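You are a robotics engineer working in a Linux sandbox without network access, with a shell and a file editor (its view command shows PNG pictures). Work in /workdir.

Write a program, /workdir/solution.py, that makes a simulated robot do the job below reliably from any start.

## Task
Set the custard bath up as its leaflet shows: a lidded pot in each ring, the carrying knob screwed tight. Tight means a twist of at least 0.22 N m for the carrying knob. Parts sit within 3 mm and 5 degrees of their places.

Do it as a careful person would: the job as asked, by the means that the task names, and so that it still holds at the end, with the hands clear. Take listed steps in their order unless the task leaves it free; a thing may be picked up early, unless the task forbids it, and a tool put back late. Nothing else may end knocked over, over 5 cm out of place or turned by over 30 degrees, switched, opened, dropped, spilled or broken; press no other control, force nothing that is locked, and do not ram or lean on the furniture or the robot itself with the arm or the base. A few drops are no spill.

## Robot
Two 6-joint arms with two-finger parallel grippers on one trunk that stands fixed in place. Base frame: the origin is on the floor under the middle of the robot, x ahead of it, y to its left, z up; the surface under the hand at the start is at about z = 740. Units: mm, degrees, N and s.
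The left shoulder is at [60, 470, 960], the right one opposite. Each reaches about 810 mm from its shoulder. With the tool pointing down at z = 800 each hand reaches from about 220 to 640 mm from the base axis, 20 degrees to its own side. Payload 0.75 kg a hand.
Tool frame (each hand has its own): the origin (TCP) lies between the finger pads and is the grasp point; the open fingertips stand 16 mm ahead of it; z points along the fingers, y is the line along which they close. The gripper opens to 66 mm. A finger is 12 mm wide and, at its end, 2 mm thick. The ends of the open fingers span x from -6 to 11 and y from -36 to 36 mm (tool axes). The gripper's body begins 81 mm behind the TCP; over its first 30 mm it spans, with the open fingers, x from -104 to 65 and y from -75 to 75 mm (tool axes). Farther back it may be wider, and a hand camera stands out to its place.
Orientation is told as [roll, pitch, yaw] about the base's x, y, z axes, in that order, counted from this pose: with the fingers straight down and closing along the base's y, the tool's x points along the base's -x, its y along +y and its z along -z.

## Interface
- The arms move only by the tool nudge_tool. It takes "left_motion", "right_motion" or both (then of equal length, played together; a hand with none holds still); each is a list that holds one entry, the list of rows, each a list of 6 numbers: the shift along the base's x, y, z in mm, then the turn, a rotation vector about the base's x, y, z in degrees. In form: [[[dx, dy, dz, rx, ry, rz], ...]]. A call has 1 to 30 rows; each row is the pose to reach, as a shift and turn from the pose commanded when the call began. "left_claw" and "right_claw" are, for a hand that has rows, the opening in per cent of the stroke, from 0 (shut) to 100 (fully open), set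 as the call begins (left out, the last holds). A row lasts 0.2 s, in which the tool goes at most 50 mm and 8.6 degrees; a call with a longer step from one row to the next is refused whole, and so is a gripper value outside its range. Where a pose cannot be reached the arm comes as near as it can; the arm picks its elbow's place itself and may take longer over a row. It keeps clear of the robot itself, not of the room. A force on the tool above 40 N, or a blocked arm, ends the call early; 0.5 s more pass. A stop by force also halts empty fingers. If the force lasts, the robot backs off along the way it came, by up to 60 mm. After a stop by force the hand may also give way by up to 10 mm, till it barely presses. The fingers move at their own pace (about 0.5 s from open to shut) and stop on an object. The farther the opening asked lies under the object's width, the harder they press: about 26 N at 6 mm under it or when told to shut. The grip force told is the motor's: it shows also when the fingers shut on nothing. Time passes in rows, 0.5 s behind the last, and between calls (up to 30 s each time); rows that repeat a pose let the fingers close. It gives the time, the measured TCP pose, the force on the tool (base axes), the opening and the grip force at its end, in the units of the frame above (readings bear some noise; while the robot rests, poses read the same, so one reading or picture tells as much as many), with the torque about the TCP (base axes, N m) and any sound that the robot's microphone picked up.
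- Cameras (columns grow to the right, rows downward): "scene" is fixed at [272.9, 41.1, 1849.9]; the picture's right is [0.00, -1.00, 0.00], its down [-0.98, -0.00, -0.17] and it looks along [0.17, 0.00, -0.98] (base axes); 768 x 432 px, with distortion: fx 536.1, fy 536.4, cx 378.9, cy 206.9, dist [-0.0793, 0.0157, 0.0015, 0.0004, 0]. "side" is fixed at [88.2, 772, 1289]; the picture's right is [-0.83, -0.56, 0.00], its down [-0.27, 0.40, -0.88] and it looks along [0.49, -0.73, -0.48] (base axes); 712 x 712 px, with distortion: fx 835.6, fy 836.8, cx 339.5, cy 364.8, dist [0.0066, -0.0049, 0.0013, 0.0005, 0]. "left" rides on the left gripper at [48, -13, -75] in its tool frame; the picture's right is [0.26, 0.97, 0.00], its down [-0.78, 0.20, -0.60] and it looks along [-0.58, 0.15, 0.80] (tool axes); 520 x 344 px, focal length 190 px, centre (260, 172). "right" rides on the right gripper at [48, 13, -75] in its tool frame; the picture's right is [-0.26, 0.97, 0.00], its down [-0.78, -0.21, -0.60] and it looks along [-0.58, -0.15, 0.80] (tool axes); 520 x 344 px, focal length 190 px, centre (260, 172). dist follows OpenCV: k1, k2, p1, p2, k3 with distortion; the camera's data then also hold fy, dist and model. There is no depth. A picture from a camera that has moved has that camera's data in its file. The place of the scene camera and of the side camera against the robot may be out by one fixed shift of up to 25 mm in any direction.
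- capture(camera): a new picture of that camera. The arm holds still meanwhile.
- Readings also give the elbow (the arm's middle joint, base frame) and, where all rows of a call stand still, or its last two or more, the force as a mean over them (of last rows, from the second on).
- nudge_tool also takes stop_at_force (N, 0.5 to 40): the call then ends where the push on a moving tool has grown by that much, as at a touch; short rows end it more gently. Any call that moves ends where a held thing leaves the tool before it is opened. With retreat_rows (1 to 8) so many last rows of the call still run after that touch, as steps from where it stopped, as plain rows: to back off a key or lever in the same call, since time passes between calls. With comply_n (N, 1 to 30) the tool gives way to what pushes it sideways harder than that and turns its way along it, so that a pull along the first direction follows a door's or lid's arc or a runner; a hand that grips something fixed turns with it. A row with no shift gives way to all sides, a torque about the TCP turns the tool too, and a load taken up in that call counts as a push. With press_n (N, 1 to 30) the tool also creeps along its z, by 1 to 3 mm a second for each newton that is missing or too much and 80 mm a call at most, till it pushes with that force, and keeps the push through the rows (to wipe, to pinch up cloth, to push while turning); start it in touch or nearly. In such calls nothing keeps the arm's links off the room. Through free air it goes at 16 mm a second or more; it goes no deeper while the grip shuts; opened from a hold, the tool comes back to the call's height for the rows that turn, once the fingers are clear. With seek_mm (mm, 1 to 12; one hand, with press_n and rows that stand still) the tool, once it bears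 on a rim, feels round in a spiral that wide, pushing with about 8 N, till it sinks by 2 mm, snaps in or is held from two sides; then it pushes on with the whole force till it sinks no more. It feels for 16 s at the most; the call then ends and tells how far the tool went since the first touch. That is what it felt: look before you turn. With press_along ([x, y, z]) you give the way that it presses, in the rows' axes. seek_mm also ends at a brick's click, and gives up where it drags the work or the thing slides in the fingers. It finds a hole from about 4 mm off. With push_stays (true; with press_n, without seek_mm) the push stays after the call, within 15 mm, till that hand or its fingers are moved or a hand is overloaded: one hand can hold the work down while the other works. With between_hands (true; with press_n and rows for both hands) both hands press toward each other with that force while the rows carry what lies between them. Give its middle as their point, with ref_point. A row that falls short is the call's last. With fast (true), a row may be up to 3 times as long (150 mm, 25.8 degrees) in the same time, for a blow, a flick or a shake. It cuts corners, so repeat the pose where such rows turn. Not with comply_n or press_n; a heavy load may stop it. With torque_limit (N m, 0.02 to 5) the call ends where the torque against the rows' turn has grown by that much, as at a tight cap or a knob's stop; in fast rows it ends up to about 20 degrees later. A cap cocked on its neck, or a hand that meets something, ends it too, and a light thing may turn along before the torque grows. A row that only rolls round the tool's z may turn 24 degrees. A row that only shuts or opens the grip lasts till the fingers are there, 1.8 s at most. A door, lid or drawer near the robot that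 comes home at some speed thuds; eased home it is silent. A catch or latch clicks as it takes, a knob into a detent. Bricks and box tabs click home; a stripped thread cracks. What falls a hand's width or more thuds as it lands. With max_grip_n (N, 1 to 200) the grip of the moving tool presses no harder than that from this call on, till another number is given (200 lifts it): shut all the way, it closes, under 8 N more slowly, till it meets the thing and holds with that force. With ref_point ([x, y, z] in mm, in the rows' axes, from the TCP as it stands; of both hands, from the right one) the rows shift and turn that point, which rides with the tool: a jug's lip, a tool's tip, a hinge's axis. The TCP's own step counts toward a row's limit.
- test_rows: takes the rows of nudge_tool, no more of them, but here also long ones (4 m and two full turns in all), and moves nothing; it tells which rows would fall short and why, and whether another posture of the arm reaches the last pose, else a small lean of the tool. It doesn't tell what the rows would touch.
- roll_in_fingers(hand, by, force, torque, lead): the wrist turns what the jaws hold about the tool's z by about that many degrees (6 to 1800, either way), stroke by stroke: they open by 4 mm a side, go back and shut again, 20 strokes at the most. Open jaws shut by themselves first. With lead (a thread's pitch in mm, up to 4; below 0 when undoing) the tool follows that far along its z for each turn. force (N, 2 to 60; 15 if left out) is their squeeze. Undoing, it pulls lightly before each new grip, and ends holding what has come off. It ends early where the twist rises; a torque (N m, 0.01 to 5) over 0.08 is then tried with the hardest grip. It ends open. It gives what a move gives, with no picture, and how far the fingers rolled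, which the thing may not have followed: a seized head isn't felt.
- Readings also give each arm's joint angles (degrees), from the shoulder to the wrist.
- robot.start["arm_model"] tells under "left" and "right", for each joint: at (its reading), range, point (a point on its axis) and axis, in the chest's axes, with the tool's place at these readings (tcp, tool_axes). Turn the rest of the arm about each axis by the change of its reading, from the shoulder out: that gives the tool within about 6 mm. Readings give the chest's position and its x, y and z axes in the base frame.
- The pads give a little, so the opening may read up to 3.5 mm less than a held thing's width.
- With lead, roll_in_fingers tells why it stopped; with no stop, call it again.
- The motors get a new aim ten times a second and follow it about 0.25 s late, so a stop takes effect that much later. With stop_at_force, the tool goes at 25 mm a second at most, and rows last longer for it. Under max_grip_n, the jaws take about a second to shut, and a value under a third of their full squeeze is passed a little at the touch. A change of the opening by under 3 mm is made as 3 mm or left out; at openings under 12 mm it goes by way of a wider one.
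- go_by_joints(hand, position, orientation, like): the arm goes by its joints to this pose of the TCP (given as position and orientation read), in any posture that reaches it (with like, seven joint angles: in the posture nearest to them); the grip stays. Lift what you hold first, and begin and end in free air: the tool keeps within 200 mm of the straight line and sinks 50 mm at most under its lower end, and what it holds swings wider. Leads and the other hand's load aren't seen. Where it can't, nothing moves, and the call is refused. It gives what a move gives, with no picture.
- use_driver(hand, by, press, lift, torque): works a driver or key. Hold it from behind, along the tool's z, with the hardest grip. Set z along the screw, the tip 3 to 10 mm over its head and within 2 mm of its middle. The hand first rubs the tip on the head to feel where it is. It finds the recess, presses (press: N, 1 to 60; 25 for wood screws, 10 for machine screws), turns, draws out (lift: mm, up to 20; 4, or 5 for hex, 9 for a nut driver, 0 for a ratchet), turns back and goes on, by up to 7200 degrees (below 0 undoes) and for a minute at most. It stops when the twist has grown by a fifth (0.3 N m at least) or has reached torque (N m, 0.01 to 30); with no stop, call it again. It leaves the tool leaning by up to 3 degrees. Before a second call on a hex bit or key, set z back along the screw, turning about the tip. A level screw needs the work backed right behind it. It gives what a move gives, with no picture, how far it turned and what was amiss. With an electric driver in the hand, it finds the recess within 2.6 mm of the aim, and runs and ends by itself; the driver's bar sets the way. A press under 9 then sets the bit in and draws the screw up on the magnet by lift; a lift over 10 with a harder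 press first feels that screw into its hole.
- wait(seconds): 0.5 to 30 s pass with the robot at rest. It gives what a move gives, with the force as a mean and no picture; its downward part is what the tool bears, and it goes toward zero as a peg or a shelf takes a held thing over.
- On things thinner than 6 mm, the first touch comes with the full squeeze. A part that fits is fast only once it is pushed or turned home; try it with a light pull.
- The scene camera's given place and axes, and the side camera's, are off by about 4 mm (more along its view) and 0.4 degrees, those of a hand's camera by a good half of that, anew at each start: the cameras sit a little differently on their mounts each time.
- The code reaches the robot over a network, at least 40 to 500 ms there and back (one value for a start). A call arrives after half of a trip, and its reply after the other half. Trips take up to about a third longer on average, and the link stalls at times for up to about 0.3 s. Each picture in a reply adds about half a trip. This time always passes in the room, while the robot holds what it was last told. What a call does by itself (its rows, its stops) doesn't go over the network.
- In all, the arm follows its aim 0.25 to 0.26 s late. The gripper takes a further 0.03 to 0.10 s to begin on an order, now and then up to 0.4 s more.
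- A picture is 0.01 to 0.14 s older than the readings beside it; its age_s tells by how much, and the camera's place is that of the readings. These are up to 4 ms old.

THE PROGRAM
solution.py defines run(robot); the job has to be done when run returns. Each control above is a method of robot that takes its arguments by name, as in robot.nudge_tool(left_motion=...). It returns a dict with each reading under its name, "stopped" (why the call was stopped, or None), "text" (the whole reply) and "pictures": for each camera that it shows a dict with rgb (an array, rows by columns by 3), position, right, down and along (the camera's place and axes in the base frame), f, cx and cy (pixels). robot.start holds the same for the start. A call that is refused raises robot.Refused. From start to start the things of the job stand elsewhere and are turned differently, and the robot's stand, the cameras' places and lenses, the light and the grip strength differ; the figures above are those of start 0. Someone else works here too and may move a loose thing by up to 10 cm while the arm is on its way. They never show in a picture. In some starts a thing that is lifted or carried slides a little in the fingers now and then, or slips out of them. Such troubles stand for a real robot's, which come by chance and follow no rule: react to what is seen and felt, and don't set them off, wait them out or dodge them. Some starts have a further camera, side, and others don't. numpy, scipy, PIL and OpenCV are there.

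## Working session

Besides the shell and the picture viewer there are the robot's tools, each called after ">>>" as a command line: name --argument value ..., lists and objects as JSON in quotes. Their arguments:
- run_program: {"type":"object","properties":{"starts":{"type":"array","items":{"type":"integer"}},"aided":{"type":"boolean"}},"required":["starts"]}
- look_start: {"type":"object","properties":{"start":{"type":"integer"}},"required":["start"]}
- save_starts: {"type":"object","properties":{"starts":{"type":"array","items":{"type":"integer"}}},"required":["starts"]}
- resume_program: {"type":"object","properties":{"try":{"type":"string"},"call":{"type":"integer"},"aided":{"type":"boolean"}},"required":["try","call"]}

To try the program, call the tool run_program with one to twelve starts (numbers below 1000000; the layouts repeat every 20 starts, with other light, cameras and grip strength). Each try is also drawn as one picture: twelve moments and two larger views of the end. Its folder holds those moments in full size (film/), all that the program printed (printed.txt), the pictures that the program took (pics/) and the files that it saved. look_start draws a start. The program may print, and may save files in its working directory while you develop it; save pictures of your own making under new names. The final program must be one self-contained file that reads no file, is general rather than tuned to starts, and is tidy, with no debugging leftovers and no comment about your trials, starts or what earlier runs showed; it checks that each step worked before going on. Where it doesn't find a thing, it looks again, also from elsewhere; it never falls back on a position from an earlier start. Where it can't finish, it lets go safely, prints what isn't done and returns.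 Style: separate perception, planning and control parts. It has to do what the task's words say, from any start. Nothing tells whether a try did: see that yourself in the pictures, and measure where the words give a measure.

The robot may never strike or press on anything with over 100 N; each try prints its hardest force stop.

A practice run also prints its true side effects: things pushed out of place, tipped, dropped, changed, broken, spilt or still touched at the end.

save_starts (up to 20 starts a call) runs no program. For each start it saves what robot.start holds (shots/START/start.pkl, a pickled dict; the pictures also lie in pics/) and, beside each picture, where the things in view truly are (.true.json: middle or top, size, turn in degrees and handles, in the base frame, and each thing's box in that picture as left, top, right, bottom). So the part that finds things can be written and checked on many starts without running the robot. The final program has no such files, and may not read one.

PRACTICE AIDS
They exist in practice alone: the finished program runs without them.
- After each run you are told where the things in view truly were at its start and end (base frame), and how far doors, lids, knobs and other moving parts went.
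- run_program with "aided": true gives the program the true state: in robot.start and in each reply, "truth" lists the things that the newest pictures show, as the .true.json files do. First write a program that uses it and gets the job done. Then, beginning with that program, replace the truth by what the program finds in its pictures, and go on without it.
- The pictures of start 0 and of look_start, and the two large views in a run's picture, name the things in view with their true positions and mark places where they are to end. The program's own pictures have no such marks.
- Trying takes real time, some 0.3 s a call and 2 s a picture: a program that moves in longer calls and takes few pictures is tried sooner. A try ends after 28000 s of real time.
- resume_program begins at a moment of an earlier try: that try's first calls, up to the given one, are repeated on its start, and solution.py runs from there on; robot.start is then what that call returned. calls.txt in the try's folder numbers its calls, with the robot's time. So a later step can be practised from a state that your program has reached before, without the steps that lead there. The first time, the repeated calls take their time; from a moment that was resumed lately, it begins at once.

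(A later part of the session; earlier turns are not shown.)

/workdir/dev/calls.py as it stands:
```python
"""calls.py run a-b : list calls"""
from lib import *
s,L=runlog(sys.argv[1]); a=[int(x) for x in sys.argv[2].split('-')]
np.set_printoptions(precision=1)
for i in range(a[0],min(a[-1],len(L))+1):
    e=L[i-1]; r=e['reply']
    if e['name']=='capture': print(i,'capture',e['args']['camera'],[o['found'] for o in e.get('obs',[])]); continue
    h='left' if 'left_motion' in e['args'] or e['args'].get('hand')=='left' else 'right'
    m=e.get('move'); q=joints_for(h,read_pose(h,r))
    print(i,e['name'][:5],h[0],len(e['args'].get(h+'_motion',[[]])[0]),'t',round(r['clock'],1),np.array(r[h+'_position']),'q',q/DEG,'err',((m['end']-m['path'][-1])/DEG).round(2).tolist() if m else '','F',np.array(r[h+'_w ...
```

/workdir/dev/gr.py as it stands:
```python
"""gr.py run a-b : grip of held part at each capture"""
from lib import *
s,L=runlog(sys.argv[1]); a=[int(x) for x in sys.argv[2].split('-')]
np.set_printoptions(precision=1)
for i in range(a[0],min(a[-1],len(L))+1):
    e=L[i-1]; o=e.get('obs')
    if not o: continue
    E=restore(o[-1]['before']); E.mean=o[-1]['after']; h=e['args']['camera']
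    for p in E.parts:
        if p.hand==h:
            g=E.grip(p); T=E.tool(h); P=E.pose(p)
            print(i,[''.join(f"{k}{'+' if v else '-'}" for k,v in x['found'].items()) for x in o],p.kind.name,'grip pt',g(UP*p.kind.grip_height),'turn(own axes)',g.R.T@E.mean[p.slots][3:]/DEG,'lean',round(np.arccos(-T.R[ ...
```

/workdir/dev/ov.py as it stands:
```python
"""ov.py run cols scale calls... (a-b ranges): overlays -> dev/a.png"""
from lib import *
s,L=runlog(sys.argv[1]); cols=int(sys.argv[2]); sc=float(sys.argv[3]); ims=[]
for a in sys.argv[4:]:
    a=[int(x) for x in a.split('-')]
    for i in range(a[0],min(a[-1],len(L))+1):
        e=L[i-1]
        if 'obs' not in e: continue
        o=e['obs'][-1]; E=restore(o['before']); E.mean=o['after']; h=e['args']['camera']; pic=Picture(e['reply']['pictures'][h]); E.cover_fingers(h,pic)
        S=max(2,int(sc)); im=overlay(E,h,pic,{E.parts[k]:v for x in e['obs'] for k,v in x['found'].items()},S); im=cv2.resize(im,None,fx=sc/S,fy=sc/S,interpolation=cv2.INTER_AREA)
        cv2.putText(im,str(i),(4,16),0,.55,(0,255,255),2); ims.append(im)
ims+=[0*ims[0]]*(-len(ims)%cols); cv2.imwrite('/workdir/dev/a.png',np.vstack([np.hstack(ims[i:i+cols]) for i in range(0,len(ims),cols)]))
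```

>>> run_program --starts '[1,2,3,4,6,7,8,9]' --aided true

```text
start 1: the program ran to its end; ended at 945 s after 478 calls; force stops 0; side effects: none; picture: runs/017_start1/film.png
truly, at the start (base frame, mm): water bath pan middle [479.0, -31.0, 802.0], turned -91.0 degrees; perforated steel trivet middle [588.0, 340.0, 764.0], turned -95.0 degrees; spacer sleeve middle [613.0, 192.0, 757.0], turned -95.0 degrees; four-ring pot holder middle [616.0, -392.0, 783.0], turned -89.0 degrees; custard pot middle [544.0, -238.0, 779.0], turned -89.0 degrees; pot lid middle [506.0, 201.0, 765.0], turned -95.0 degrees; custard pot middle [459.0, -239.0, 779.0], turned -89.0 degrees; pot lid middle [431.0, 212.0, 765.0], turned -95.0 degrees; custard pot middle [460.0, -324.0, 779.0], turned -89.0 degrees; pot lid middle [438.0, 296.0, 765.0], turned -95.0 degrees; custard pot middle [461.0, -409.0, 779.0], turned -89.0 degrees; pot lid middle [445.0, 381.0, 765.0], turned -95.0 degrees; carrying knob middle [644.0, -242.0, 764.0], turned -89.0 degrees; pot board middle [560.0, -338.0, 745.0], turned -89.0 degrees
truly, at the end (base frame, mm): water bath pan middle [332.0, -21.0, 802.0], turned -93.0 degrees; perforated steel trivet middle [332.0, -20.0, 759.0], turned -126.0 degrees; spacer sleeve middle [332.0, -21.0, 780.0], turned -115.0 degrees; four-ring pot holder middle [332.0, -21.0, 820.0], turned -3.0 degrees; custard pot middle [294.0, 24.0, 783.0], turned -150.0 degrees; pot lid middle [294.0, 23.0, 821.0], turned -111.0 degrees; custard pot middle [376.0, 19.0, 783.0], turned 90.0 degrees; pot lid middle [377.0, 18.0, 821.0], turned 176.0 degrees; custard pot middle [372.0, -64.0, 783.0], turned 0.0 degrees; pot lid middle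 [372.0, -64.0, 821.0], turned 65.0 degrees; custard pot middle [289.0, -58.0, 783.0], turned -50.0 degrees; pot lid middle [288.0, -58.0, 821.0], turned -136.0 degrees; carrying knob middle [332.0, -21.0, 868.0], turned 144.0 degrees; checked napkin middle [475.0, -644.0, 758.0], its own corners [[512.0, -611.0, 741.0], [571.0, -702.0, 741.0], [487.0, -741.0, 741.0], [345.0, -535.0, 741.0]], 28% lying open; trivet board middle [542.0, 303.0, 745.0], turned -95.0 degrees; pot board middle [561.0, -338.0, 745.0], turned -89.0 degrees
233    ! ['stopped in row 10 (right hand): the torque grew by the amount asked; the commanded pose is now the measured one']
241   twist 0.429
474 no hand can push the pan; trying again
475 no hand can push the pan; trying again
476 no hand can push the pan; trying again
477 no hand can push the pan; trying again
478 Giving up: no hand can push the pan. Not done: slide the pan back to where it stood; take the hands clear.
478 pics 141 clock 941 real s 1600 cpu 39

start 2: the program ran to its end; ended at 910 s after 505 calls; force stops 0; side effects: none; picture: runs/017_start2/film.png
truly, at the start (base frame, mm): water bath pan middle [542.0, -20.0, 802.0], turned -81.0 degrees; perforated steel trivet middle [588.0, 345.0, 764.0], turned -97.0 degrees; spacer sleeve middle [608.0, 197.0, 757.0], turned -97.0 degrees; four-ring pot holder middle [606.0, -387.0, 783.0], turned -88.0 degrees; custard pot middle [530.0, -235.0, 779.0], turned -88.0 degrees; pot lid middle [500.0, 209.0, 765.0], turned -97.0 degrees; custard pot middle [445.0, -238.0, 779.0], turned -88.0 degrees; pot lid middle [427.0, 223.0, 765.0], turned -97.0 degrees; custard pot middle [449.0, -323.0, 779.0], turned -88.0 degrees; pot lid middle [436.0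, 307.0, 765.0], turned -97.0 degrees; custard pot middle [452.0, -408.0, 779.0], turned -88.0 degrees; pot lid middle [446.0, 392.0, 765.0], turned -97.0 degrees; carrying knob middle [630.0, -236.0, 764.0], turned -88.0 degrees; pot board middle [549.0, -334.0, 745.0], turned -88.0 degrees; trivet board middle [541.0, 310.0, 745.0], turned -97.0 degrees
truly, at the end (base frame, mm): water bath pan middle [341.0, -27.0, 802.0], turned -88.0 degrees; perforated steel trivet middle [341.0, -27.0, 759.0], turned -116.0 degrees; spacer sleeve middle [340.0, -27.0, 780.0], turned -117.0 degrees; four-ring pot holder middle [341.0, -27.0, 820.0], turned 3.0 degrees; custard pot middle [298.0, 13.0, 783.0], turned -148.0 degrees; pot lid middle [298.0, 14.0, 821.0], turned -106.0 degrees; custard pot middle [380.0, 17.0, 783.0], turned 94.0 degrees; pot lid middle [380.0, 16.0, 821.0], turned 174.0 degrees; custard pot middle [385.0, -65.0, 783.0], turned 1.0 degrees; pot lid middle [385.0, -67.0, 821.0], turned 64.0 degrees; custard pot middle [302.0, -68.0, 783.0], turned -48.0 degrees; pot lid middle [303.0, -69.0, 821.0], turned -78.0 degrees; carrying knob middle [341.0, -27.0, 868.0], turned 57.0 degrees; checked napkin middle [475.0, -644.0, 758.0], its own corners [[512.0, -611.0, 741.0], [571.0, -702.0, 741.0], [487.0, -741.0, 741.0], [345.0, -535.0, 741.0]], 28% lying open; pot board middle [549.0, -334.0, 745.0], turned -88.0 degrees; trivet board middle [541.0, 310.0, 745.0], turned -97.0 degrees
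91   sunk False sleeve off [ 0.3 -1.2 74.4] tilt 0.6
251    ! ['stopped in row 10 (right hand): the torque grew by the amount asked; the commanded pose is now the measured one']
261   twist 0.422
275 the pot is not where it should be; trying again
501 no hand can push the pan; trying again
502 no hand can push the pan; trying again
503 no hand can push the pan; trying again
504 no hand can push the pan; trying again
505 Giving up: no hand can push the pan. Not done: slide the pan back to where it stood; take the hands clear.
505 pics 151 clock 907 real s 1547 cpu 41

start 3: the program ran to its end; ended at 870 s after 501 calls; force stops 0; side effects: none; picture: runs/017_start3/film.png
truly, at the start (base frame, mm): water bath pan middle [533.0, -22.0, 802.0], turned -86.0 degrees; perforated steel trivet middle [595.0, 330.0, 764.0], turned -99.0 degrees; spacer sleeve middle [608.0, 181.0, 757.0], turned -99.0 degrees; four-ring pot holder middle [613.0, -384.0, 783.0], turned -87.0 degrees; custard pot middle [534.0, -233.0, 779.0], turned -87.0 degrees; pot lid middle [501.0, 199.0, 765.0], turned -99.0 degrees; custard pot middle [449.0, -238.0, 779.0], turned -87.0 degrees; pot lid middle [428.0, 216.0, 765.0], turned -99.0 degrees; custard pot middle [454.0, -323.0, 779.0], turned -87.0 degrees; pot lid middle [442.0, 300.0, 765.0], turned -99.0 degrees; custard pot middle [459.0, -407.0, 779.0], turned -87.0 degrees; pot lid middle [456.0, 384.0, 765.0], turned -99.0 degrees; carrying knob middle [634.0, -232.0, 764.0], turned -87.0 degrees; pot board middle [554.0, -332.0, 745.0], turned -87.0 degrees; trivet board middle [546.0, 298.0, 745.0], turned -99.0 degrees
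truly, at the end (base frame, mm): water bath pan middle [351.0, -31.0, 802.0], turned -86.0 degrees; perforated steel trivet middle [350.0, -31.0, 759.0], turned -128.0 degrees; spacer sleeve middle [351.0, -31.0, 780.0], turned -171.0 degrees; four-ring pot holder middle [351.0, -31.0, 820.0], turned 4.0 degrees; custard pot middle [308.0, 7.0, 783.0], turned -139.0 degrees; pot lid middle [501.0, 199.0, 765.0], turned -99.0 degrees; custard pot middle [389.0, 13.0, 783.0], turned 103.0 degrees; pot lid middle [428.0, 216.0, 765.0], turned -99.0 degrees; custard pot middle [477.0, -138.0, 765.0], turned -28.0 degrees; pot lid middle [442.0, 300.0, 765.0], turned -99.0 degrees; custard pot middle [396.0, -69.0, 783.0], turned 33.0 degrees; pot lid middle [456.0, 384.0, 765.0], turned -99.0 degrees; carrying knob middle [351.0, -31.0, 868.0], turned -135.0 degrees; checked napkin middle [475.0, -644.0, 758.0], its own corners [[512.0, -611.0, 741.0], [571.0, -702.0, 741.0], [487.0, -741.0, 741.0], [345.0, -535.0, 741.0]], 28% lying open; pot board middle [554.0, -332.0, 745.0], turned -87.0 degrees; trivet board middle [546.0, 298.0, 745.0], turned -99.0 degrees
246    ! ['stopped in row 10 (right hand): the torque grew by the amount asked; the commanded pose is now the measured one']
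257   twist 0.429
324 the pot does not sit right; trying again
370    ! ['stopped in row 15 (right hand): the held thing left the tool; the commanded pose is now the measured one']
371 the pot slipped out of the fingers; trying again
424 the pot is nowhere to be seen; trying again
443 the pot is nowhere to be seen; trying again
462 the pot is nowhere to be seen; trying again
481 the pot is nowhere to be seen; trying again
500 Giving up: the pot is nowhere to be seen. Not done: set pot 4 in its ring; put the lid on pot 1; put the lid on pot 2; put the lid on pot 3; put the lid on pot 4; slide the pan back to where it stood; take the hands clear.
501 pics 153 clock 870 real s 1362 cpu 46

start 4: the program ran to its end; ended at 768 s after 489 calls; force stops 0; side effects: none; picture: runs/017_start4/film.png
truly, at the start (base frame, mm): water bath pan middle [479.0, -23.0, 802.0], turned -82.0 degrees; perforated steel trivet middle [579.0, 346.0, 764.0], turned -92.0 degrees; spacer sleeve middle [613.0, 200.0, 757.0], turned -92.0 degrees; four-ring pot holder middle [600.0, -389.0, 783.0], turned -89.0 degrees; custard pot middle [527.0, -235.0, 779.0], turned -89.0 degrees; pot lid middle [505.0, 203.0, 765.0], turned -92.0 degrees; custard pot middle [442.0, -237.0, 779.0], turned -89.0 degrees; pot lid middle [430.0, 210.0, 765.0], turned -92.0 degrees; custard pot middle [444.0, -322.0, 779.0], turned -89.0 degrees; pot lid middle [432.0, 295.0, 765.0], turned -92.0 degrees; custard pot middle [446.0, -407.0, 779.0], turned -89.0 degrees; pot lid middle [434.0, 380.0, 765.0], turned -92.0 degrees; carrying knob middle [627.0, -238.0, 764.0], turned -89.0 degrees; trivet board middle [535.0, 307.0, 745.0], turned -92.0 degrees; pot board middle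 [544.0, -335.0, 745.0], turned -89.0 degrees
truly, at the end (base frame, mm): water bath pan middle [334.0, -23.0, 802.0], turned -84.0 degrees; perforated steel trivet middle [334.0, -23.0, 759.0], turned -122.0 degrees; spacer sleeve middle [335.0, -23.0, 780.0], turned -132.0 degrees; four-ring pot holder middle [334.0, -23.0, 820.0], turned -84.0 degrees; custard pot middle [290.0, 15.0, 783.0], turned -150.0 degrees; pot lid middle [291.0, 14.0, 821.0], turned -102.0 degrees; custard pot middle [372.0, 23.0, 783.0], turned 101.0 degrees; pot lid middle [371.0, 22.0, 821.0], turned 179.0 degrees; custard pot middle [380.0, -61.0, 783.0], turned 2.0 degrees; pot lid middle [381.0, -61.0, 821.0], turned 80.0 degrees; custard pot middle [298.0, -68.0, 783.0], turned -39.0 degrees; pot lid middle [299.0, -68.0, 821.0], turned -71.0 degrees; carrying knob middle [334.0, -23.0, 868.0], turned -152.0 degrees; checked napkin middle [475.0, -644.0, 758.0], its own corners [[512.0, -611.0, 741.0], [571.0, -702.0, 741.0], [487.0, -741.0, 741.0], [345.0, -535.0, 741.0]], 28% lying open; pot board middle [544.0, -335.0, 745.0], turned -89.0 degrees; trivet board middle [535.0, 307.0, 745.0], turned -92.0 degrees
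238    ! ['stopped in row 10 (right hand): the torque grew by the amount asked; the commanded pose is now the measured one']
251   twist 0.43
485 no hand can push the pan; trying again
486 no hand can push the pan; trying again
487 no hand can push the pan; trying again
488 no hand can push the pan; trying again
489 Giving up: no hand can push the pan. Not done: slide the pan back to where it stood; take the hands clear.
489 pics 140 clock 766 real s 1352 cpu 36

start 6: the program ran to its end; ended at 799 s after 502 calls; force stops 0; side effects: none; picture: runs/017_start6/film.png
truly, at the start (base frame, mm): water bath pan middle [547.0, -17.0, 802.0], turned -85.0 degrees; perforated steel trivet middle [574.0, 338.0, 764.0], turned -86.0 degrees; spacer sleeve middle [622.0, 197.0, 757.0], turned -86.0 degrees; four-ring pot holder middle [610.0, -385.0, 783.0], turned -90.0 degrees; custard pot middle [540.0, -230.0, 779.0], turned -90.0 degrees; pot lid middle [514.0, 188.0, 765.0], turned -86.0 degrees; custard pot middle [455.0, -230.0, 779.0], turned -90.0 degrees; pot lid middle [439.0, 188.0, 765.0], turned -86.0 degrees; custard pot middle [455.0, -315.0, 779.0], turned -90.0 degrees; pot lid middle [433.0, 272.0, 765.0], turned -86.0 degrees; custard pot middle [455.0, -400.0, 779.0], turned -90.0 degrees; pot lid middle [426.0, 357.0, 765.0], turned -86.0 degrees; carrying knob middle [640.0, -235.0, 764.0], turned -90.0 degrees; pot board middle [555.0, -330.0, 745.0], turned -90.0 degrees
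truly, at the end (base frame, mm): water bath pan middle [346.0, -29.0, 802.0], turned -85.0 degrees; perforated steel trivet middle [346.0, -30.0, 759.0], turned 178.0 degrees; spacer sleeve middle [346.0, -30.0, 780.0], turned -166.0 degrees; four-ring pot holder middle [346.0, -29.0, 820.0], turned 5.0 degrees; custard pot middle [302.0, 7.0, 783.0], turned -150.0 degrees; pot lid middle [303.0, 7.0, 821.0], turned -95.0 degrees; custard pot middle [383.0, 15.0, 783.0], turned 100.0 degrees; pot lid middle [384.0, 14.0, 821.0], turned -145.0 degrees; custard pot middle [392.0, -66.0, 783.0], turned 0.0 degrees; pot lid middle [393.0, -66.0, 821.0], turned 86.0 degrees; custard pot middle [310.0, -74.0, 783.0], turned -49.0 degrees; pot lid middle [311.0, -74.0, 821.0], turned -175.0 degrees; carrying knob middle [346.0, -29.0, 868.0], turned 57.0 degrees; checked napkin middle [475.0, -644.0, 758.0], its own corners [[512.0, -611.0, 741.0], [571.0, -702.0, 741.0], [487.0, -741.0, 741.0], [345.0, -535.0, 741.0]], 28% lying open; trivet board middle [534.0, 295.0, 745.0], turned -86.0 degrees; pot board middle [555.0, -330.0, 745.0], turned -90.0 degrees
87   sunk False sleeve off [ 0.2 -1.1 74.1] tilt 0.6
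95   sunk False sleeve off [ 0.1 -1.1 73.9] tilt 0.5
254    ! ['stopped in row 10 (right hand): the torque grew by the amount asked; the commanded pose is now the measured one']
265   twist 0.454
498 no hand can push the pan; trying again
499 no hand can push the pan; trying again
500 no hand can push the pan; trying again
501 no hand can push the pan; trying again
502 Giving up: no hand can push the pan. Not done: slide the pan back to where it stood; take the hands clear.
502 pics 149 clock 797 real s 1319 cpu 36

start 7: the program ran to its end; ended at 1114 s after 525 calls; force stops 0; side effects: none; picture: runs/017_start7/film.png
truly, at the start (base frame, mm): water bath pan middle [543.0, -24.0, 802.0], turned -86.0 degrees; perforated steel trivet middle [592.0, 331.0, 764.0], turned -95.0 degrees; spacer sleeve middle [616.0, 183.0, 757.0], turned -95.0 degrees; four-ring pot holder middle [608.0, -398.0, 783.0], turned -87.0 degrees; custard pot middle [529.0, -248.0, 779.0], turned -87.0 degrees; pot lid middle [508.0, 194.0, 765.0], turned -95.0 degrees; custard pot middle [444.0, -253.0, 779.0], turned -87.0 degrees; pot lid middle [434.0, 205.0, 765.0], turned -95.0 degrees; custard pot middle [449.0, -338.0, 779.0], turned -87.0 degrees; pot lid middle [442.0, 290.0, 765.0], turned -95.0 degrees; custard pot middle [454.0, -422.0, 779.0], turned -87.0 degrees; pot lid middle [450.0, 375.0, 765.0], turned -95.0 degrees; carrying knob middle [629.0, -247.0, 764.0], turned -87.0 degrees; pot board middle [550.0, -347.0, 745.0], turned -87.0 degrees; checked napkin middle [475.0, -644.0, 758.0], its own corners [[512.0, -611.0, 741.0], [571.0, -702.0, 741.0], [487.0, -741.0, 741.0], [345.0, -535.0, 741.0]], 28% lying open
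truly, at the end (base frame, mm): water bath pan middle [339.0, -24.0, 802.0], turned -86.0 degrees; perforated steel trivet middle [340.0, -24.0, 759.0], turned 156.0 degrees; spacer sleeve middle [339.0, -25.0, 780.0], turned -175.0 degrees; four-ring pot holder middle [339.0, -24.0, 820.0], turned 4.0 degrees; custard pot middle [296.0, 14.0, 783.0], turned -137.0 degrees; pot lid middle [297.0, 13.0, 821.0], turned -105.0 degrees; custard pot middle [379.0, 21.0, 783.0], turned 93.0 degrees; pot lid middle [379.0, 20.0, 821.0], turned -165.0 degrees; custard pot middle [384.0, -62.0, 783.0], turned 3.0 degrees; pot lid middle [383.0, -62.0, 821.0], turned 75.0 degrees; custard pot middle [301.0, -68.0, 783.0], turned -47.0 degrees; pot lid middle [301.0, -69.0, 821.0], turned -135.0 degrees; carrying knob middle [339.0, -24.0, 868.0], turned 129.0 degrees; checked napkin middle [475.0, -644.0, 758.0], its own corners [[512.0, -611.0, 741.0], [571.0, -702.0, 741.0], [487.0, -741.0, 741.0], [345.0, -535.0, 741.0]], 28% lying open; pot board middle [550.0, -347.0, 745.0], turned -87.0 degrees; trivet board middle [546.0, 295.0, 745.0], turned -95.0 degrees
90   sunk False sleeve off [ 0.4 -1.7 72.7] tilt 0.5
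152 the knob is not where it should be; trying again
238    ! ['stopped in row 11 (right hand): the torque grew by the amount asked; the commanded pose is now the measured one']
246   twist 0.434
309 the pot does not sit right; trying again
521 no hand can push the pan; trying again
522 no hand can push the pan; trying again
523 no hand can push the pan; trying again
524 no hand can push the pan; trying again
525 Giving up: no hand can push the pan. Not done: slide the pan back to where it stood; take the hands clear.
525 pics 155 clock 1108 real s 1788 cpu 43

start 8: the program ran to its end; ended at 1227 s after 626 calls; force stops 0; side effects: none; picture: runs/017_start8/film.png
truly, at the start (base frame, mm): water bath pan middle [477.0, -10.0, 802.0], turned -94.0 degrees; perforated steel trivet middle [586.0, 349.0, 764.0], turned -88.0 degrees; spacer sleeve middle [628.0, 205.0, 757.0], turned -88.0 degrees; four-ring pot holder middle [600.0, -369.0, 783.0], turned -86.0 degrees; custard pot middle [519.0, -219.0, 779.0], turned -86.0 degrees; pot lid middle [521.0, 201.0, 765.0], turned -88.0 degrees; custard pot middle [435.0, -225.0, 779.0], turned -86.0 degrees; pot lid middle [445.0, 203.0, 765.0], turned -88.0 degrees; custard pot middle [441.0, -310.0, 779.0], turned -86.0 degrees; pot lid middle [442.0, 288.0, 765.0], turned -88.0 degrees; custard pot middle [446.0, -394.0, 779.0], turned -86.0 degrees; pot lid middle [439.0, 373.0, 765.0], turned -88.0 degrees; carrying knob middle [620.0, -217.0, 764.0], turned -86.0 degrees; pot board middle [541.0, -318.0, 745.0], turned -86.0 degrees
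truly, at the end (base frame, mm): water bath pan middle [337.0, -22.0, 802.0], turned -99.0 degrees; perforated steel trivet middle [338.0, -23.0, 759.0], turned -130.0 degrees; spacer sleeve middle [337.0, -23.0, 780.0], turned -137.0 degrees; four-ring pot holder middle [337.0, -23.0, 820.0], turned -11.0 degrees; custard pot middle [305.0, 26.0, 783.0], turned -157.0 degrees; pot lid middle [306.0, 26.0, 821.0], turned -118.0 degrees; custard pot middle [386.0, 11.0, 783.0], turned 95.0 degrees; pot lid middle [387.0, 10.0, 821.0], turned -168.0 degrees; custard pot middle [370.0, -72.0, 783.0], turned -16.0 degrees; pot lid middle [370.0, -71.0, 821.0], turned 81.0 degrees; custard pot middle [288.0, -55.0, 783.0], turned -57.0 degrees; pot lid middle [288.0, -55.0, 821.0], turned 162.0 degrees; carrying knob middle [337.0, -22.0, 868.0], turned 95.0 degrees; checked napkin middle [475.0, -644.0, 758.0], its own corners [[512.0, -611.0, 741.0], [571.0, -702.0, 741.0], [487.0, -741.0, 741.0], [345.0, -535.0, 741.0]], 28% lying open; pot board middle [541.0, -318.0, 745.0], turned -86.0 degrees; trivet board middle [545.0, 307.0, 745.0], turned -88.0 degrees
10 the pan is not where it should be; trying again
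244    ! ['stopped in row 10 (right hand): the torque grew by the amount asked; the commanded pose is now the measured one']
256   twist 0.43
320 the pot does not sit right; trying again
486 the lid does not sit right; trying again
548 the lid is not where it was set down; trying again
564    ! ['stopped in row 8 (left hand): the held thing left the tool; the commanded pose is now the measured one']
565 the lid slipped out of the fingers; trying again
614 the pan is nowhere to be seen; trying again
622 no hand can push the pan; trying again
624 no hand can push the pan; trying again
625 no hand can push the pan; trying again
626 Giving up: no hand can push the pan. Not done: slide the pan back to where it stood; take the hands clear.
626 pics 192 clock 1224 real s 1862 cpu 66

start 9: the program ran to its end; ended at 803 s after 504 calls; force stops 0; side effects: none; picture: runs/017_start9/film.png
truly, at the start (base frame, mm): water bath pan middle [554.0, -25.0, 802.0], turned -91.0 degrees; perforated steel trivet middle [598.0, 330.0, 764.0], turned -90.0 degrees; spacer sleeve middle [635.0, 185.0, 757.0], turned -90.0 degrees; four-ring pot holder middle [624.0, -385.0, 783.0], turned -90.0 degrees; custard pot middle [556.0, -229.0, 779.0], turned -90.0 degrees; pot lid middle [527.0, 185.0, 765.0], turned -90.0 degrees; custard pot middle [471.0, -228.0, 779.0], turned -90.0 degrees; pot lid middle [452.0, 190.0, 765.0], turned -90.0 degrees; custard pot middle [470.0, -313.0, 779.0], turned -90.0 degrees; pot lid middle [452.0, 275.0, 765.0], turned -90.0 degrees; custard pot middle [469.0, -398.0, 779.0], turned -90.0 degrees; pot lid middle [452.0, 360.0, 765.0], turned -90.0 degrees; carrying knob middle [656.0, -235.0, 764.0], turned -90.0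 degrees; pot board middle [570.0, -329.0, 745.0], turned -90.0 degrees; trivet board middle [555.0, 290.0, 745.0], turned -90.0 degrees
truly, at the end (base frame, mm): water bath pan middle [333.0, -17.0, 802.0], turned -89.0 degrees; perforated steel trivet middle [333.0, -17.0, 759.0], turned 154.0 degrees; spacer sleeve middle [333.0, -18.0, 780.0], turned -170.0 degrees; four-ring pot holder middle [332.0, -17.0, 820.0], turned 1.0 degrees; custard pot middle [290.0, 23.0, 783.0], turned -150.0 degrees; pot lid middle [291.0, 22.0, 821.0], turned -120.0 degrees; custard pot middle [373.0, 25.0, 783.0], turned 89.0 degrees; pot lid middle [374.0, 24.0, 821.0], turned -161.0 degrees; custard pot middle [374.0, -57.0, 783.0], turned -1.0 degrees; pot lid middle [374.0, -58.0, 821.0], turned 80.0 degrees; custard pot middle [293.0, -57.0, 783.0], turned -52.0 degrees; pot lid middle [293.0, -58.0, 821.0], turned -153.0 degrees; carrying knob middle [333.0, -17.0, 868.0], turned -44.0 degrees; checked napkin middle [475.0, -644.0, 758.0], its own corners [[512.0, -611.0, 741.0], [571.0, -702.0, 741.0], [487.0, -741.0, 741.0], [345.0, -535.0, 741.0]], 28% lying open; pot board middle [570.0, -329.0, 745.0], turned -90.0 degrees; trivet board middle [555.0, 290.0, 745.0], turned -90.0 degrees
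193 something stops the fingers at the knob; trying again
250    ! ['stopped in row 11 (right hand): the torque grew by the amount asked; the commanded pose is now the measured one']
256   twist 0.434
500 no hand can push the pan; trying again
501 no hand can push the pan; trying again
502 no hand can push the pan; trying again
503 no hand can push the pan; trying again
504 Giving up: no hand can push the pan. Not done: slide the pan back to where it stood; take the hands clear.
504 pics 147 clock 801 real s 1405 cpu 38
```

```bash
cd /workdir/dev; python calls.py 017_start3 362-372 | cut -c1-190; python gr.py 017_start3 40-372 | cut -c1-150; python calls.py 017_start8 558-566 | cut -c1-190
```

```text
362 capture right [{10: True, 7: True}]
363 nudge r 5 t 620.5 [ 454.8 -315.8  832.7] q [ 22.   21.2 107.5  -2.1  43.9 -19.5] err [0.12, -0.04, 0.02, -0.06, 0.05, 0.3] F [-3.5 -1.8 -2.4] w 65.2 
364 capture right [{10: True, 7: True}]
365 nudge r 6 t 622.5 [ 456.4 -315.3  807.1] q [ 21.9  24.5 108.2  -1.8  39.7 -20. ] err [-0.0, 0.15, -0.14, 0.04, -0.22, -0.01] F [ 6.   2.4 -1.3] w 65.2 
366 nudge r 3 t 623.7 [ 455.2 -315.7  806.5] q [ 21.9  24.4 108.5  -1.8  39.6 -20. ] err [-0.02, 0.1, 0.08, 0.13, -0.26, -0.1] F [ 5.5  2.8 -1.2] w 65.2 
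367 nudge r 4 t 625.3 [ 455.4 -315.6  806.6] q [ 21.8  24.4 108.5  -1.7  39.5 -20.2] err  F [4.3 2.7 0. ] w 51.1 
368 nudge r 5 t 626.9 [ 455.2 -316.4  826.1] q [ 21.8  22.  107.6  -1.9  43.  -20.2] err [-0.01, 0.37, -0.05, -0.09, 0.03, -0.21] F [ 4.   1.2 -3.9] w 51.1 
369 capture right [{10: True, 7: True}]
370 nudge r 20 t 631.1 [ 408.9 -129.5  857.9] q [ 43.9  30.5  85.5   1.   59.9 -64.3] err  F [2.8 2.8 2.3] w 0.0 stopped in row 15 (right hand): the held thing left the tool; the commanded p
371 go_by r 0 t 631.9 [ 408.5 -129.9  857.9] q [ 44.   30.4  85.5   1.   60.1 -64.2] err [-6.72, -8.53, 15.81, 0.0, -8.49, 17.34] F [-3.8 -3.8 -2.8] w 0.0 
372 nudge r 5 t 633.5 [ 409.2 -129.7  900.9] q [ 44.   27.2  82.1   0.7  66.5 -63.5] err [0.0, 0.09, 0.22, -0.05, -0.42, 0.11] F [ 1.3  1.4 -2. ] w 0.0 
43 ['1+3+6+'] trivet grip pt [ 1.7 -0.   9.5] turn(own axes) [-0.3 -0.5  0.5] lean 19.8 az 11 rel pan [247.2 358.5  30.8] tilt 0.8
46 ['1+0-'] trivet grip pt [ 1.6 -0.   9.4] turn(own axes) [-0.4 -0.5  0.5] lean 18.5 az -20 rel pan [ -0.6   0.1 139.3] tilt 0.5
48 ['1+0+'] trivet grip pt [ 1.6 -0.   9.4] turn(own axes) [-0.5 -0.6  0.7] lean 18.6 az -19 rel pan [ -6.    1.5 125.9] tilt 0.5
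50 ['1+0+'] trivet grip pt [ 1.6 -0.1  9.4] turn(own axes) [-0.5 -0.5  0.7] lean 18.7 az -19 rel pan [ -0.5  -0.7 126.9] tilt 0.4
60 ['0+1+'] trivet grip pt [ 1.6 -0.1  9.3] turn(own axes) [-0.2 -0.3  0.7] lean 19.2 az -21 rel pan [-1.6  0.2  5.3] tilt 0.0
81 ['4+6+'] sleeve grip pt [ 3.   0.1 10. ] turn(own axes) [-0.3  0.3  0.1] lean 25.6 az -11 rel pan [256.  206.1  36.2] tilt 0.6
85 ['0+1+6+'] sleeve grip pt [ 3.  0. 10.] turn(own axes) [-0.6  0.2  0.2] lean 24.9 az -80 rel pan [  2.4   0.3 138.9] tilt 0.2
87 ['0+1+6+'] sleeve grip pt [ 3.  0. 10.] turn(own axes) [-0.6  0.3  0.3] lean 24.8 az -80 rel pan [  1.1   1.1 127.8] tilt 0.3
96 ['0+1+6+'] sleeve grip pt [ 3.  -0.  10.2] turn(own axes) [-1.3 -3.5  0.4] lean 25.3 az -80 rel pan [ 0.3 -1.6 32.1] tilt 4.1
115 ['12+11+'] holder grip pt [ 3.1 -0.1  8.4] turn(own axes) [-0.1 -0.3 -0.2] lean 3.8 az 3 rel pan [ 253.2 -359.2   26.7] tilt 0.4
118 ['12+0+1+6+'] holder grip pt [ 3.2 -0.   8.1] turn(own axes) [-0.1 -0.3 -0.1] lean 3.9 az 100 rel pan [  0.6  -1.4 137.6] tilt 0.5
120 ['12+0+1+6+'] holder grip pt [ 3.3 -0.   8.1] turn(own axes) [-0.1 -0.3 -0.2] lean 4.3 az 96 rel pan [  2.1  -0.5 128.6] tilt 0.1
122 ['12+0+1+6+'] holder grip pt [ 3.3 -0.   8.1] turn(own axes) [-0.1 -0.3 -0.2] lean 4.1 az 97 rel pan [  1.1  -0.7 127.8] tilt 0.1
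130 ['12+0+1+6+'] holder grip pt [ 3.2 -0.   8.1] turn(own axes) [-0.1 -0.3 -0.2] lean 4.2 az 98 rel pan [-0.3  0.1 47.4] tilt 0.2
150 ['11+'] knob grip pt [3.1 0.  8.5] turn(own axes) [-0.2 -0.1  0.3] lean 20.2 az 20 rel pan [ 280.4 -207.5   29.2] tilt 0.3
153 ['11+'] knob grip pt [3.2 0.  8.5] turn(own axes) [-0.1 -0.   0.4] lean 20.3 az 144 rel pan [  -3.8 -375.1   28.9] tilt 0.2
155 ['11+'] knob grip pt [3.3 0.1 8.5] turn(own axes) [-0.1  0.1  0.6] lean 20.4 az 144 rel pan [  -3.6 -374.9   14.5] tilt 0.2
158 ['11+', ''] knob grip pt [3.4 0.1 8.3] turn(own axes) [0.  0.6 0.6] lean 20.5 az 145 rel pan [  -3.  -376.2   -0.9] tilt 0.4
176 ['11+7+'] knob grip pt [-2.1 -0.   5.7] turn(own axes) [ 0.8 -0.5  0.2] lean 0.5 az 124 rel pan [  -2.2 -374.2   21.9] tilt 0.5
180 ['12+0+1+11+6-'] knob grip pt [-2.1  0.   5.5] turn(own axes) [ 0.6 -0.3  0.3] lean 1.0 az 118 rel pan [ -0.7  -3.  140.3] tilt 1.9
182 ['12+0+1+11+6-'] knob grip pt [-2.1  0.1  5.5] turn(own axes) [ 0.7 -0.2  0.2] lean 1.3 az -53 rel pan [  0.1  -0.4 127.6] tilt 0.1
184 ['12+0+1+11+6-'] knob grip pt [-2.4  0.1  5.5] turn(own axes) [ 1.2 -0.   0.6] lean 1.3 az -50 rel pan [  0.7  -0.  120.3] tilt 0.4
276 ['0+9+10+8+'] pot grip pt [ 4.1 -0.1 10. ] turn(own axes) [-0.6 -0.1  0.5] lean 5.5 az -148 rel pan [  96.3 -208.4   30.7] tilt 1.1
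279 ['12+0+1+9+11+'] pot grip pt [ 4.  -0.  10.2] turn(own axes) [-0.3  0.   0.5] lean 4.4 az 31 rel pan [36.7 42.7 68.6] tilt 0.6
281 ['12+0+1+9+11+'] pot grip pt [ 4.   0.  10.2] turn(own axes) [-0.1  0.1  0.4] lean 4.4 az 36 rel pan [36.3 42.3 51.8] tilt 0.5
283 ['12+0+1+9+11+'] pot grip pt [ 4.   0.  10.1] turn(own axes) [-0.2  0.1  0.6] lean 4.6 az 40 rel pan [38.2 43.2 52.7] tilt 0.1
289 ['12+0+1+11+9+6+'] pot grip pt [ 3.9  0.  10.2] turn(own axes) [-0.1 -0.   0.3] lean 5.2 az 40 rel pan [38.6 44.3 14.6] tilt 0.4
309 ['8+'] pot grip pt [3.9 0.  9.7] turn(own axes) [0.1 0.3 0. ] lean 4.7 az 30 rel pan [ 179.7 -204.    27.8] tilt 0.6
312 ['12+0+1+8+11+9+'] pot grip pt [ 3.8 -0.   9.8] turn(own axes) [ 0.2  0.2 -0.2] lean 5.2 az -30 rel pan [-42.8  37.1  67.8] tilt 0.1
314 ['12+0+1+8+11+9+'] pot grip pt [ 3.8 -0.   9.7] turn(own axes) [ 0.2  0.2 -0.2] lean 5.2 az -33 rel pan [-44.7  37.3  52.1] tilt 0.1
320 ['12+0+1+8+11+9+'] pot grip pt [3.9 0.  9.6] turn(own axes) [ 0.2  0.3 -0.2] lean 5.0 az -29 rel pan [-43.9  39.8  14.7] tilt 0.2
340 ['12+0+1+8+11+'] pot grip pt [ 3.7 -0.1 10.4] turn(own axes) [-0.1 -0.5  0.4] lean 4.8 az -59 rel pan [-44.3  39.8  31.6] tilt 0.5
342 ['12+0+1+8+11+9+'] pot grip pt [ 3.6 -0.1 10.5] turn(own axes) [-0.  -0.7  0.6] lean 5.1 az -49 rel pan [-44.4  39.   65.7] tilt 0.2
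344 ['12+0+1+8+11+9+'] pot grip pt [ 3.6 -0.1 10.6] turn(own axes) [-0.1 -0.7  0.7] lean 4.8 az -49 rel pan [-44.2  39.   52.9] tilt 0.3
350 ['12+0+1+8+11+9+'] pot grip pt [ 3.6 -0.  10.5] turn(own axes) [ 0.2 -0.5  0.7] lean 5.4 az -50 rel pan [-42.8  37.2  14.5] tilt 0.4
369 ['10+7+'] pot grip pt [ 3.1 -0.   8.6] turn(own axes) [-0.2 -0.3  0.2] lean 4.9 az 41 rel pan [ 100.5 -291.6   29.5] tilt 0.3
558 capture left [{5: True}]
559 nudge l 5 t 1085.8 [675.8 237.4 784.6] q [-20.8  56.4  56.9   0.4  36.7  -4.7] err [0.06, 0.14, -0.34, 0.68, 0.26, -0.65] F [ 5.3 -1.9 -1.9] w 37.5 
560 nudge l 3 t 1087.3 [674.9 235.8 784. ] q [-20.8  56.3  57.3  -0.4  36.1  -4. ] err [0.05, 0.0, 0.16, -0.13, -0.34, -0.01] F [ 3.9 -2.  -4.1] w 37.5 
561 nudge l 4 t 1089.2 [675.4 236.4 784.4] q [-20.8  56.3  57.2   0.2  36.3  -4.3] err  F [ 5.3 -1.3  0.2] w 15.5 
562 nudge l 5 t 1091.0 [675.3 236.8 804.6] q [-20.8  54.2  57.3   0.4  38.2  -4.5] err [-0.0, 0.07, 0.27, 0.23, -0.43, -0.21] F [14.5 -5.7 -2.6] w 15.5 
563 capture left [{5: True}]
564 nudge l 20 t 1094.8 [603.9 181.8 805.8] q [-29.3  44.9  76.3   9.1  27.4 -17.8] err  F [ 3.7 -2.2 -0.4] w 0.0 stopped in row 8 (left hand): the held thing left the tool; the commanded po
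565 go_by l 0 t 1095.8 [603.9 180.9 806.1] q [-29.2  44.9  76.3   8.3  27.2 -16.7] err [44.81, 9.35, -4.61, -23.17, -17.93, 49.85] F [10.5 -6.9 -3. ] w 0.0 
566 nudge l 9 t 1098.5 [602.  180.3 904.2] q [-29.2  35.9  72.5   5.3  39.7 -13. ] err [-0.01, -0.26, 0.71, -0.16, -0.59, 0.29] F [ 4.4 -3.2 -1.5] w 0.0 
```

View /workdir/runs/017_start3/film.png

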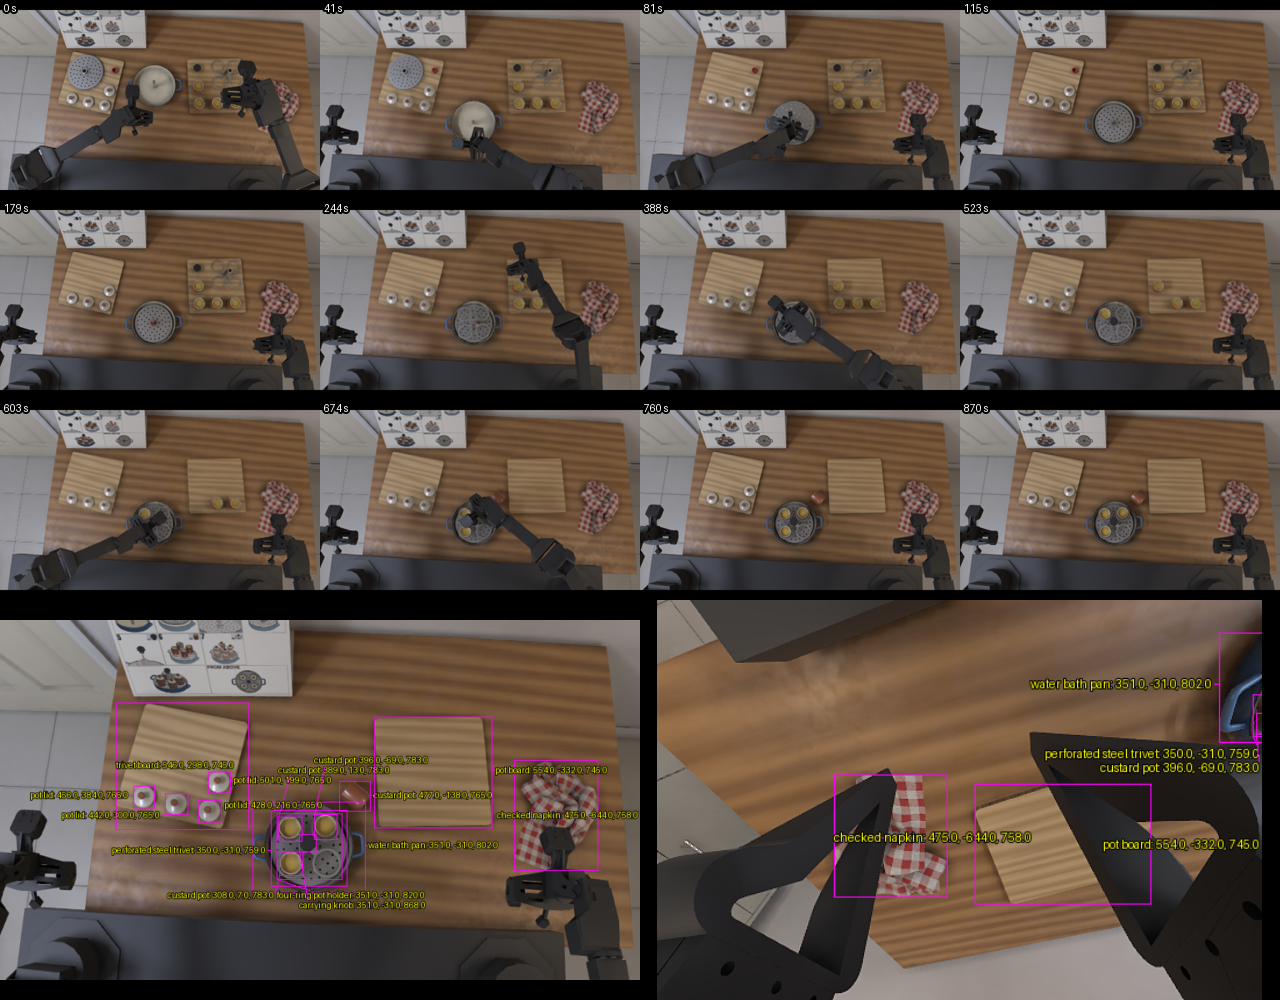

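```bash
cd /workdir/dev && ls ../runs/017_start8 ../runs/017_start8/film; grep -n "" ../runs/017_start8/trace.txt | sed -n '16,22p' | cut -c1-140; awk '$1>=470' ../runs/017_start8/trace.txt | grep -v pinch| cut -c1-140; python calls.py 017_start9 186-194 | cut -c1-190
```

```text
../runs/017_start8:
calls.txt
film
film.png
log.pkl
marks.pkl
pics
printed.txt
solution.py
trace.txt

../runs/017_start8/film:
00_0s.png
01_43s.png
02_120s.png
03_189s.png
04_338s.png
05_528s.png
06_687s.png
07_794s.png
08_951s.png
09_1070s.png
10_1226s.png
11_1227s.png
16:10   seek pan False
17:10 the pan is not where it should be; trying again
18:10 STEP 1 draw the pan within reach t 22
19:23   at pan right lean 5 az 94 q [ 52.9  48.6  67.3   7.3  59.2 -41.1] [476.7 -17.1 740. ]
20:24   pinch pan 4.1
21:36 STEP 2 put the trivet on the post t 69
22:48   at trivet left lean 20 az 10 q [-16.   40.3  87.6  13.4  36.1 141.4] [587.5 345.5 750.4]
472   at lid left lean 15 az 150 q [-25.5  39.7  86.1  -0.3  69.6   1.4] [442.9 285.7 750. ]
480   lined lid off [ 1.1 -0.8 11.7] tilt 0.7
481   sunk True lid off [ 2.7 -2.   1.4] tilt 0.6
486   set lid off [ 1.6 -1.8  0.8] tilt 0.7
486 the lid does not sit right; trying again
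486 STEP 13 put the lid on pot 3 t 938
499   at lid right lean 0 az 120 q [ 50.6  36.5  77.2   4.2  65.2 -67.1] [370.7 -75.3 807.1]
506   lined lid off [-0.4  0.3 10.6] tilt 0.1
507   sunk True lid off [1.  0.3 0.8] tilt 0.3
512   set lid off [0.9 0.1 0.9] tilt 0.3
512 STEP 14 put the lid on pot 4 t 986
522   placed pan 0 [747.5 247.5 740. ] 68
530   at lid left lean 35 az 120 q [ -24.1   43.8   85.    18.9   82.4 -155.3] [440.7 369.9 749.7]
533   seek lid True
540   lined lid off [-0.3 -1.4 12.6] tilt 0.1
541   sunk True lid off [ 0.3  1.2 -2.4] tilt 0.3
542   seek pan False
546   seek lid False
548   seek lid False
548   seek pan True
548 the lid is not where it was set down; trying again
548 STEP 14 put the lid on pot 4 t 1060
551   placed pan 0 [335.9 -24.1 740. ] 80
551   placed lid 5 [676.9 228.  750. ] 0
560   at lid left lean 30 az 340 q [-20.8  56.3  57.3  -0.4  36.1  -4. ] [675.7 229.8 750.2]
564    ! ['stopped in row 8 (left hand): the held thing left the tool; the commanded pose is now the measured one']
565 the lid slipped out of the fingers; trying again
565 STEP 14 put the lid on pot 4 t 1096
568   placed lid 5 [627.1 195.6 750. ] 0
576   at lid left lean 20 az 330 q [-24.5  55.2  56.1  -3.7  48.9   4.5] [627.5 196.2 750.3]
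586   lined lid off [ 1.   0.5 11.8] tilt 0.3
587   sunk True lid off [-0.4  0.5 -0. ] tilt 0.1
592   set lid off [-0.7  0.8  0.4] tilt 0.2
592 STEP 15 slide the pan back to where it stood t 1146
614 the pan is nowhere to be seen; trying again
614 STEP 15 slide the pan back to where it stood t 1199
622   placed pan 0 [755.3 248.6 740. ] 128
622 no hand can push the pan; trying again
622 STEP 15 slide the pan back to where it stood t 1219
624   placed pan 0 [345.  -25.5 740. ] 84
624 no hand can push the pan; trying again
624 STEP 15 slide the pan back to where it stood t 1224
625 no hand can push the pan; trying again
625 STEP 15 slide the pan back to where it stood t 1224
626 Giving up: no hand can push the pan. Not done: slide the pan back to where it stood; take the hands clear.
626 pics 192 clock 1224 real s 1862 cpu 66
186 nudge r 3 t 297.7 [334.1 -13.  886.7] q [ 59.   40.2  62.2   0.2  77.3 149.8] err [0.07, 0.24, 0.52, -0.12, -0.36, 0.19] F [ -7.5 -11.   -8.7] w 36.4 
187 nudge r 3 t 298.9 [334.2 -12.9 886.6] q [ 59.   40.2  62.2   0.2  77.4 149.8] err [0.06, 0.03, -0.05, -0.12, 0.42, 0.19] F [-2.6 -2.9 -0.5] w 36.4 
188 nudge r 2 t 299.8 [334.2 -12.9 886.6] q [ 59.   40.2  62.2   0.2  77.4 149.8] err  F [ 1.4  0.7 -0.6] w 36.4 
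189 nudge r 4 t 301.4 [334.2 -12.8 886.8] q [ 59.   40.1  62.3   0.2  77.3 149.7] err  F [-0.4 -0.2 -2.1] w 50.4 
190 nudge r 13 t 304.5 [334.4 -13.2 887. ] q [  59.    40.1   62.2    0.1   77.4 -149.6] err  F [ 2.5  3.5 -0.6] w 50.4 
191 capture right [{12: True, 0: True, 1: True, 11: True, 6: True}]
192 nudge r 3 t 305.9 [334.6 -14.2 889.1] q [  59.    40.1   61.8   -0.3   78.1 -149.3] err [-0.09, -0.21, -0.06, 0.04, 0.07, 0.1] F [ 0.3  1.  -0.5] w 50.4 
193 nudge r 3 t 307.1 [334.  -12.7 890.4] q [  59.2   40.2   61.4   -0.4   78.4 -149.3] err [0.07, -0.11, -0.49, -0.02, 0.31, 0.07] F [2.  5.8 1.5] w 50.4 
194 nudge r 1 t 307.9 [334.1 -12.5 890. ] q [  59.2   40.2   61.5   -0.4   78.2 -149.7] err  F [ 0.1 -0.6 -0.6] w 50.4 
```

```bash
cd /workdir/dev && python ov.py 017_start8 3 1 480-486 538-548 563
```

```text
(no output)
```

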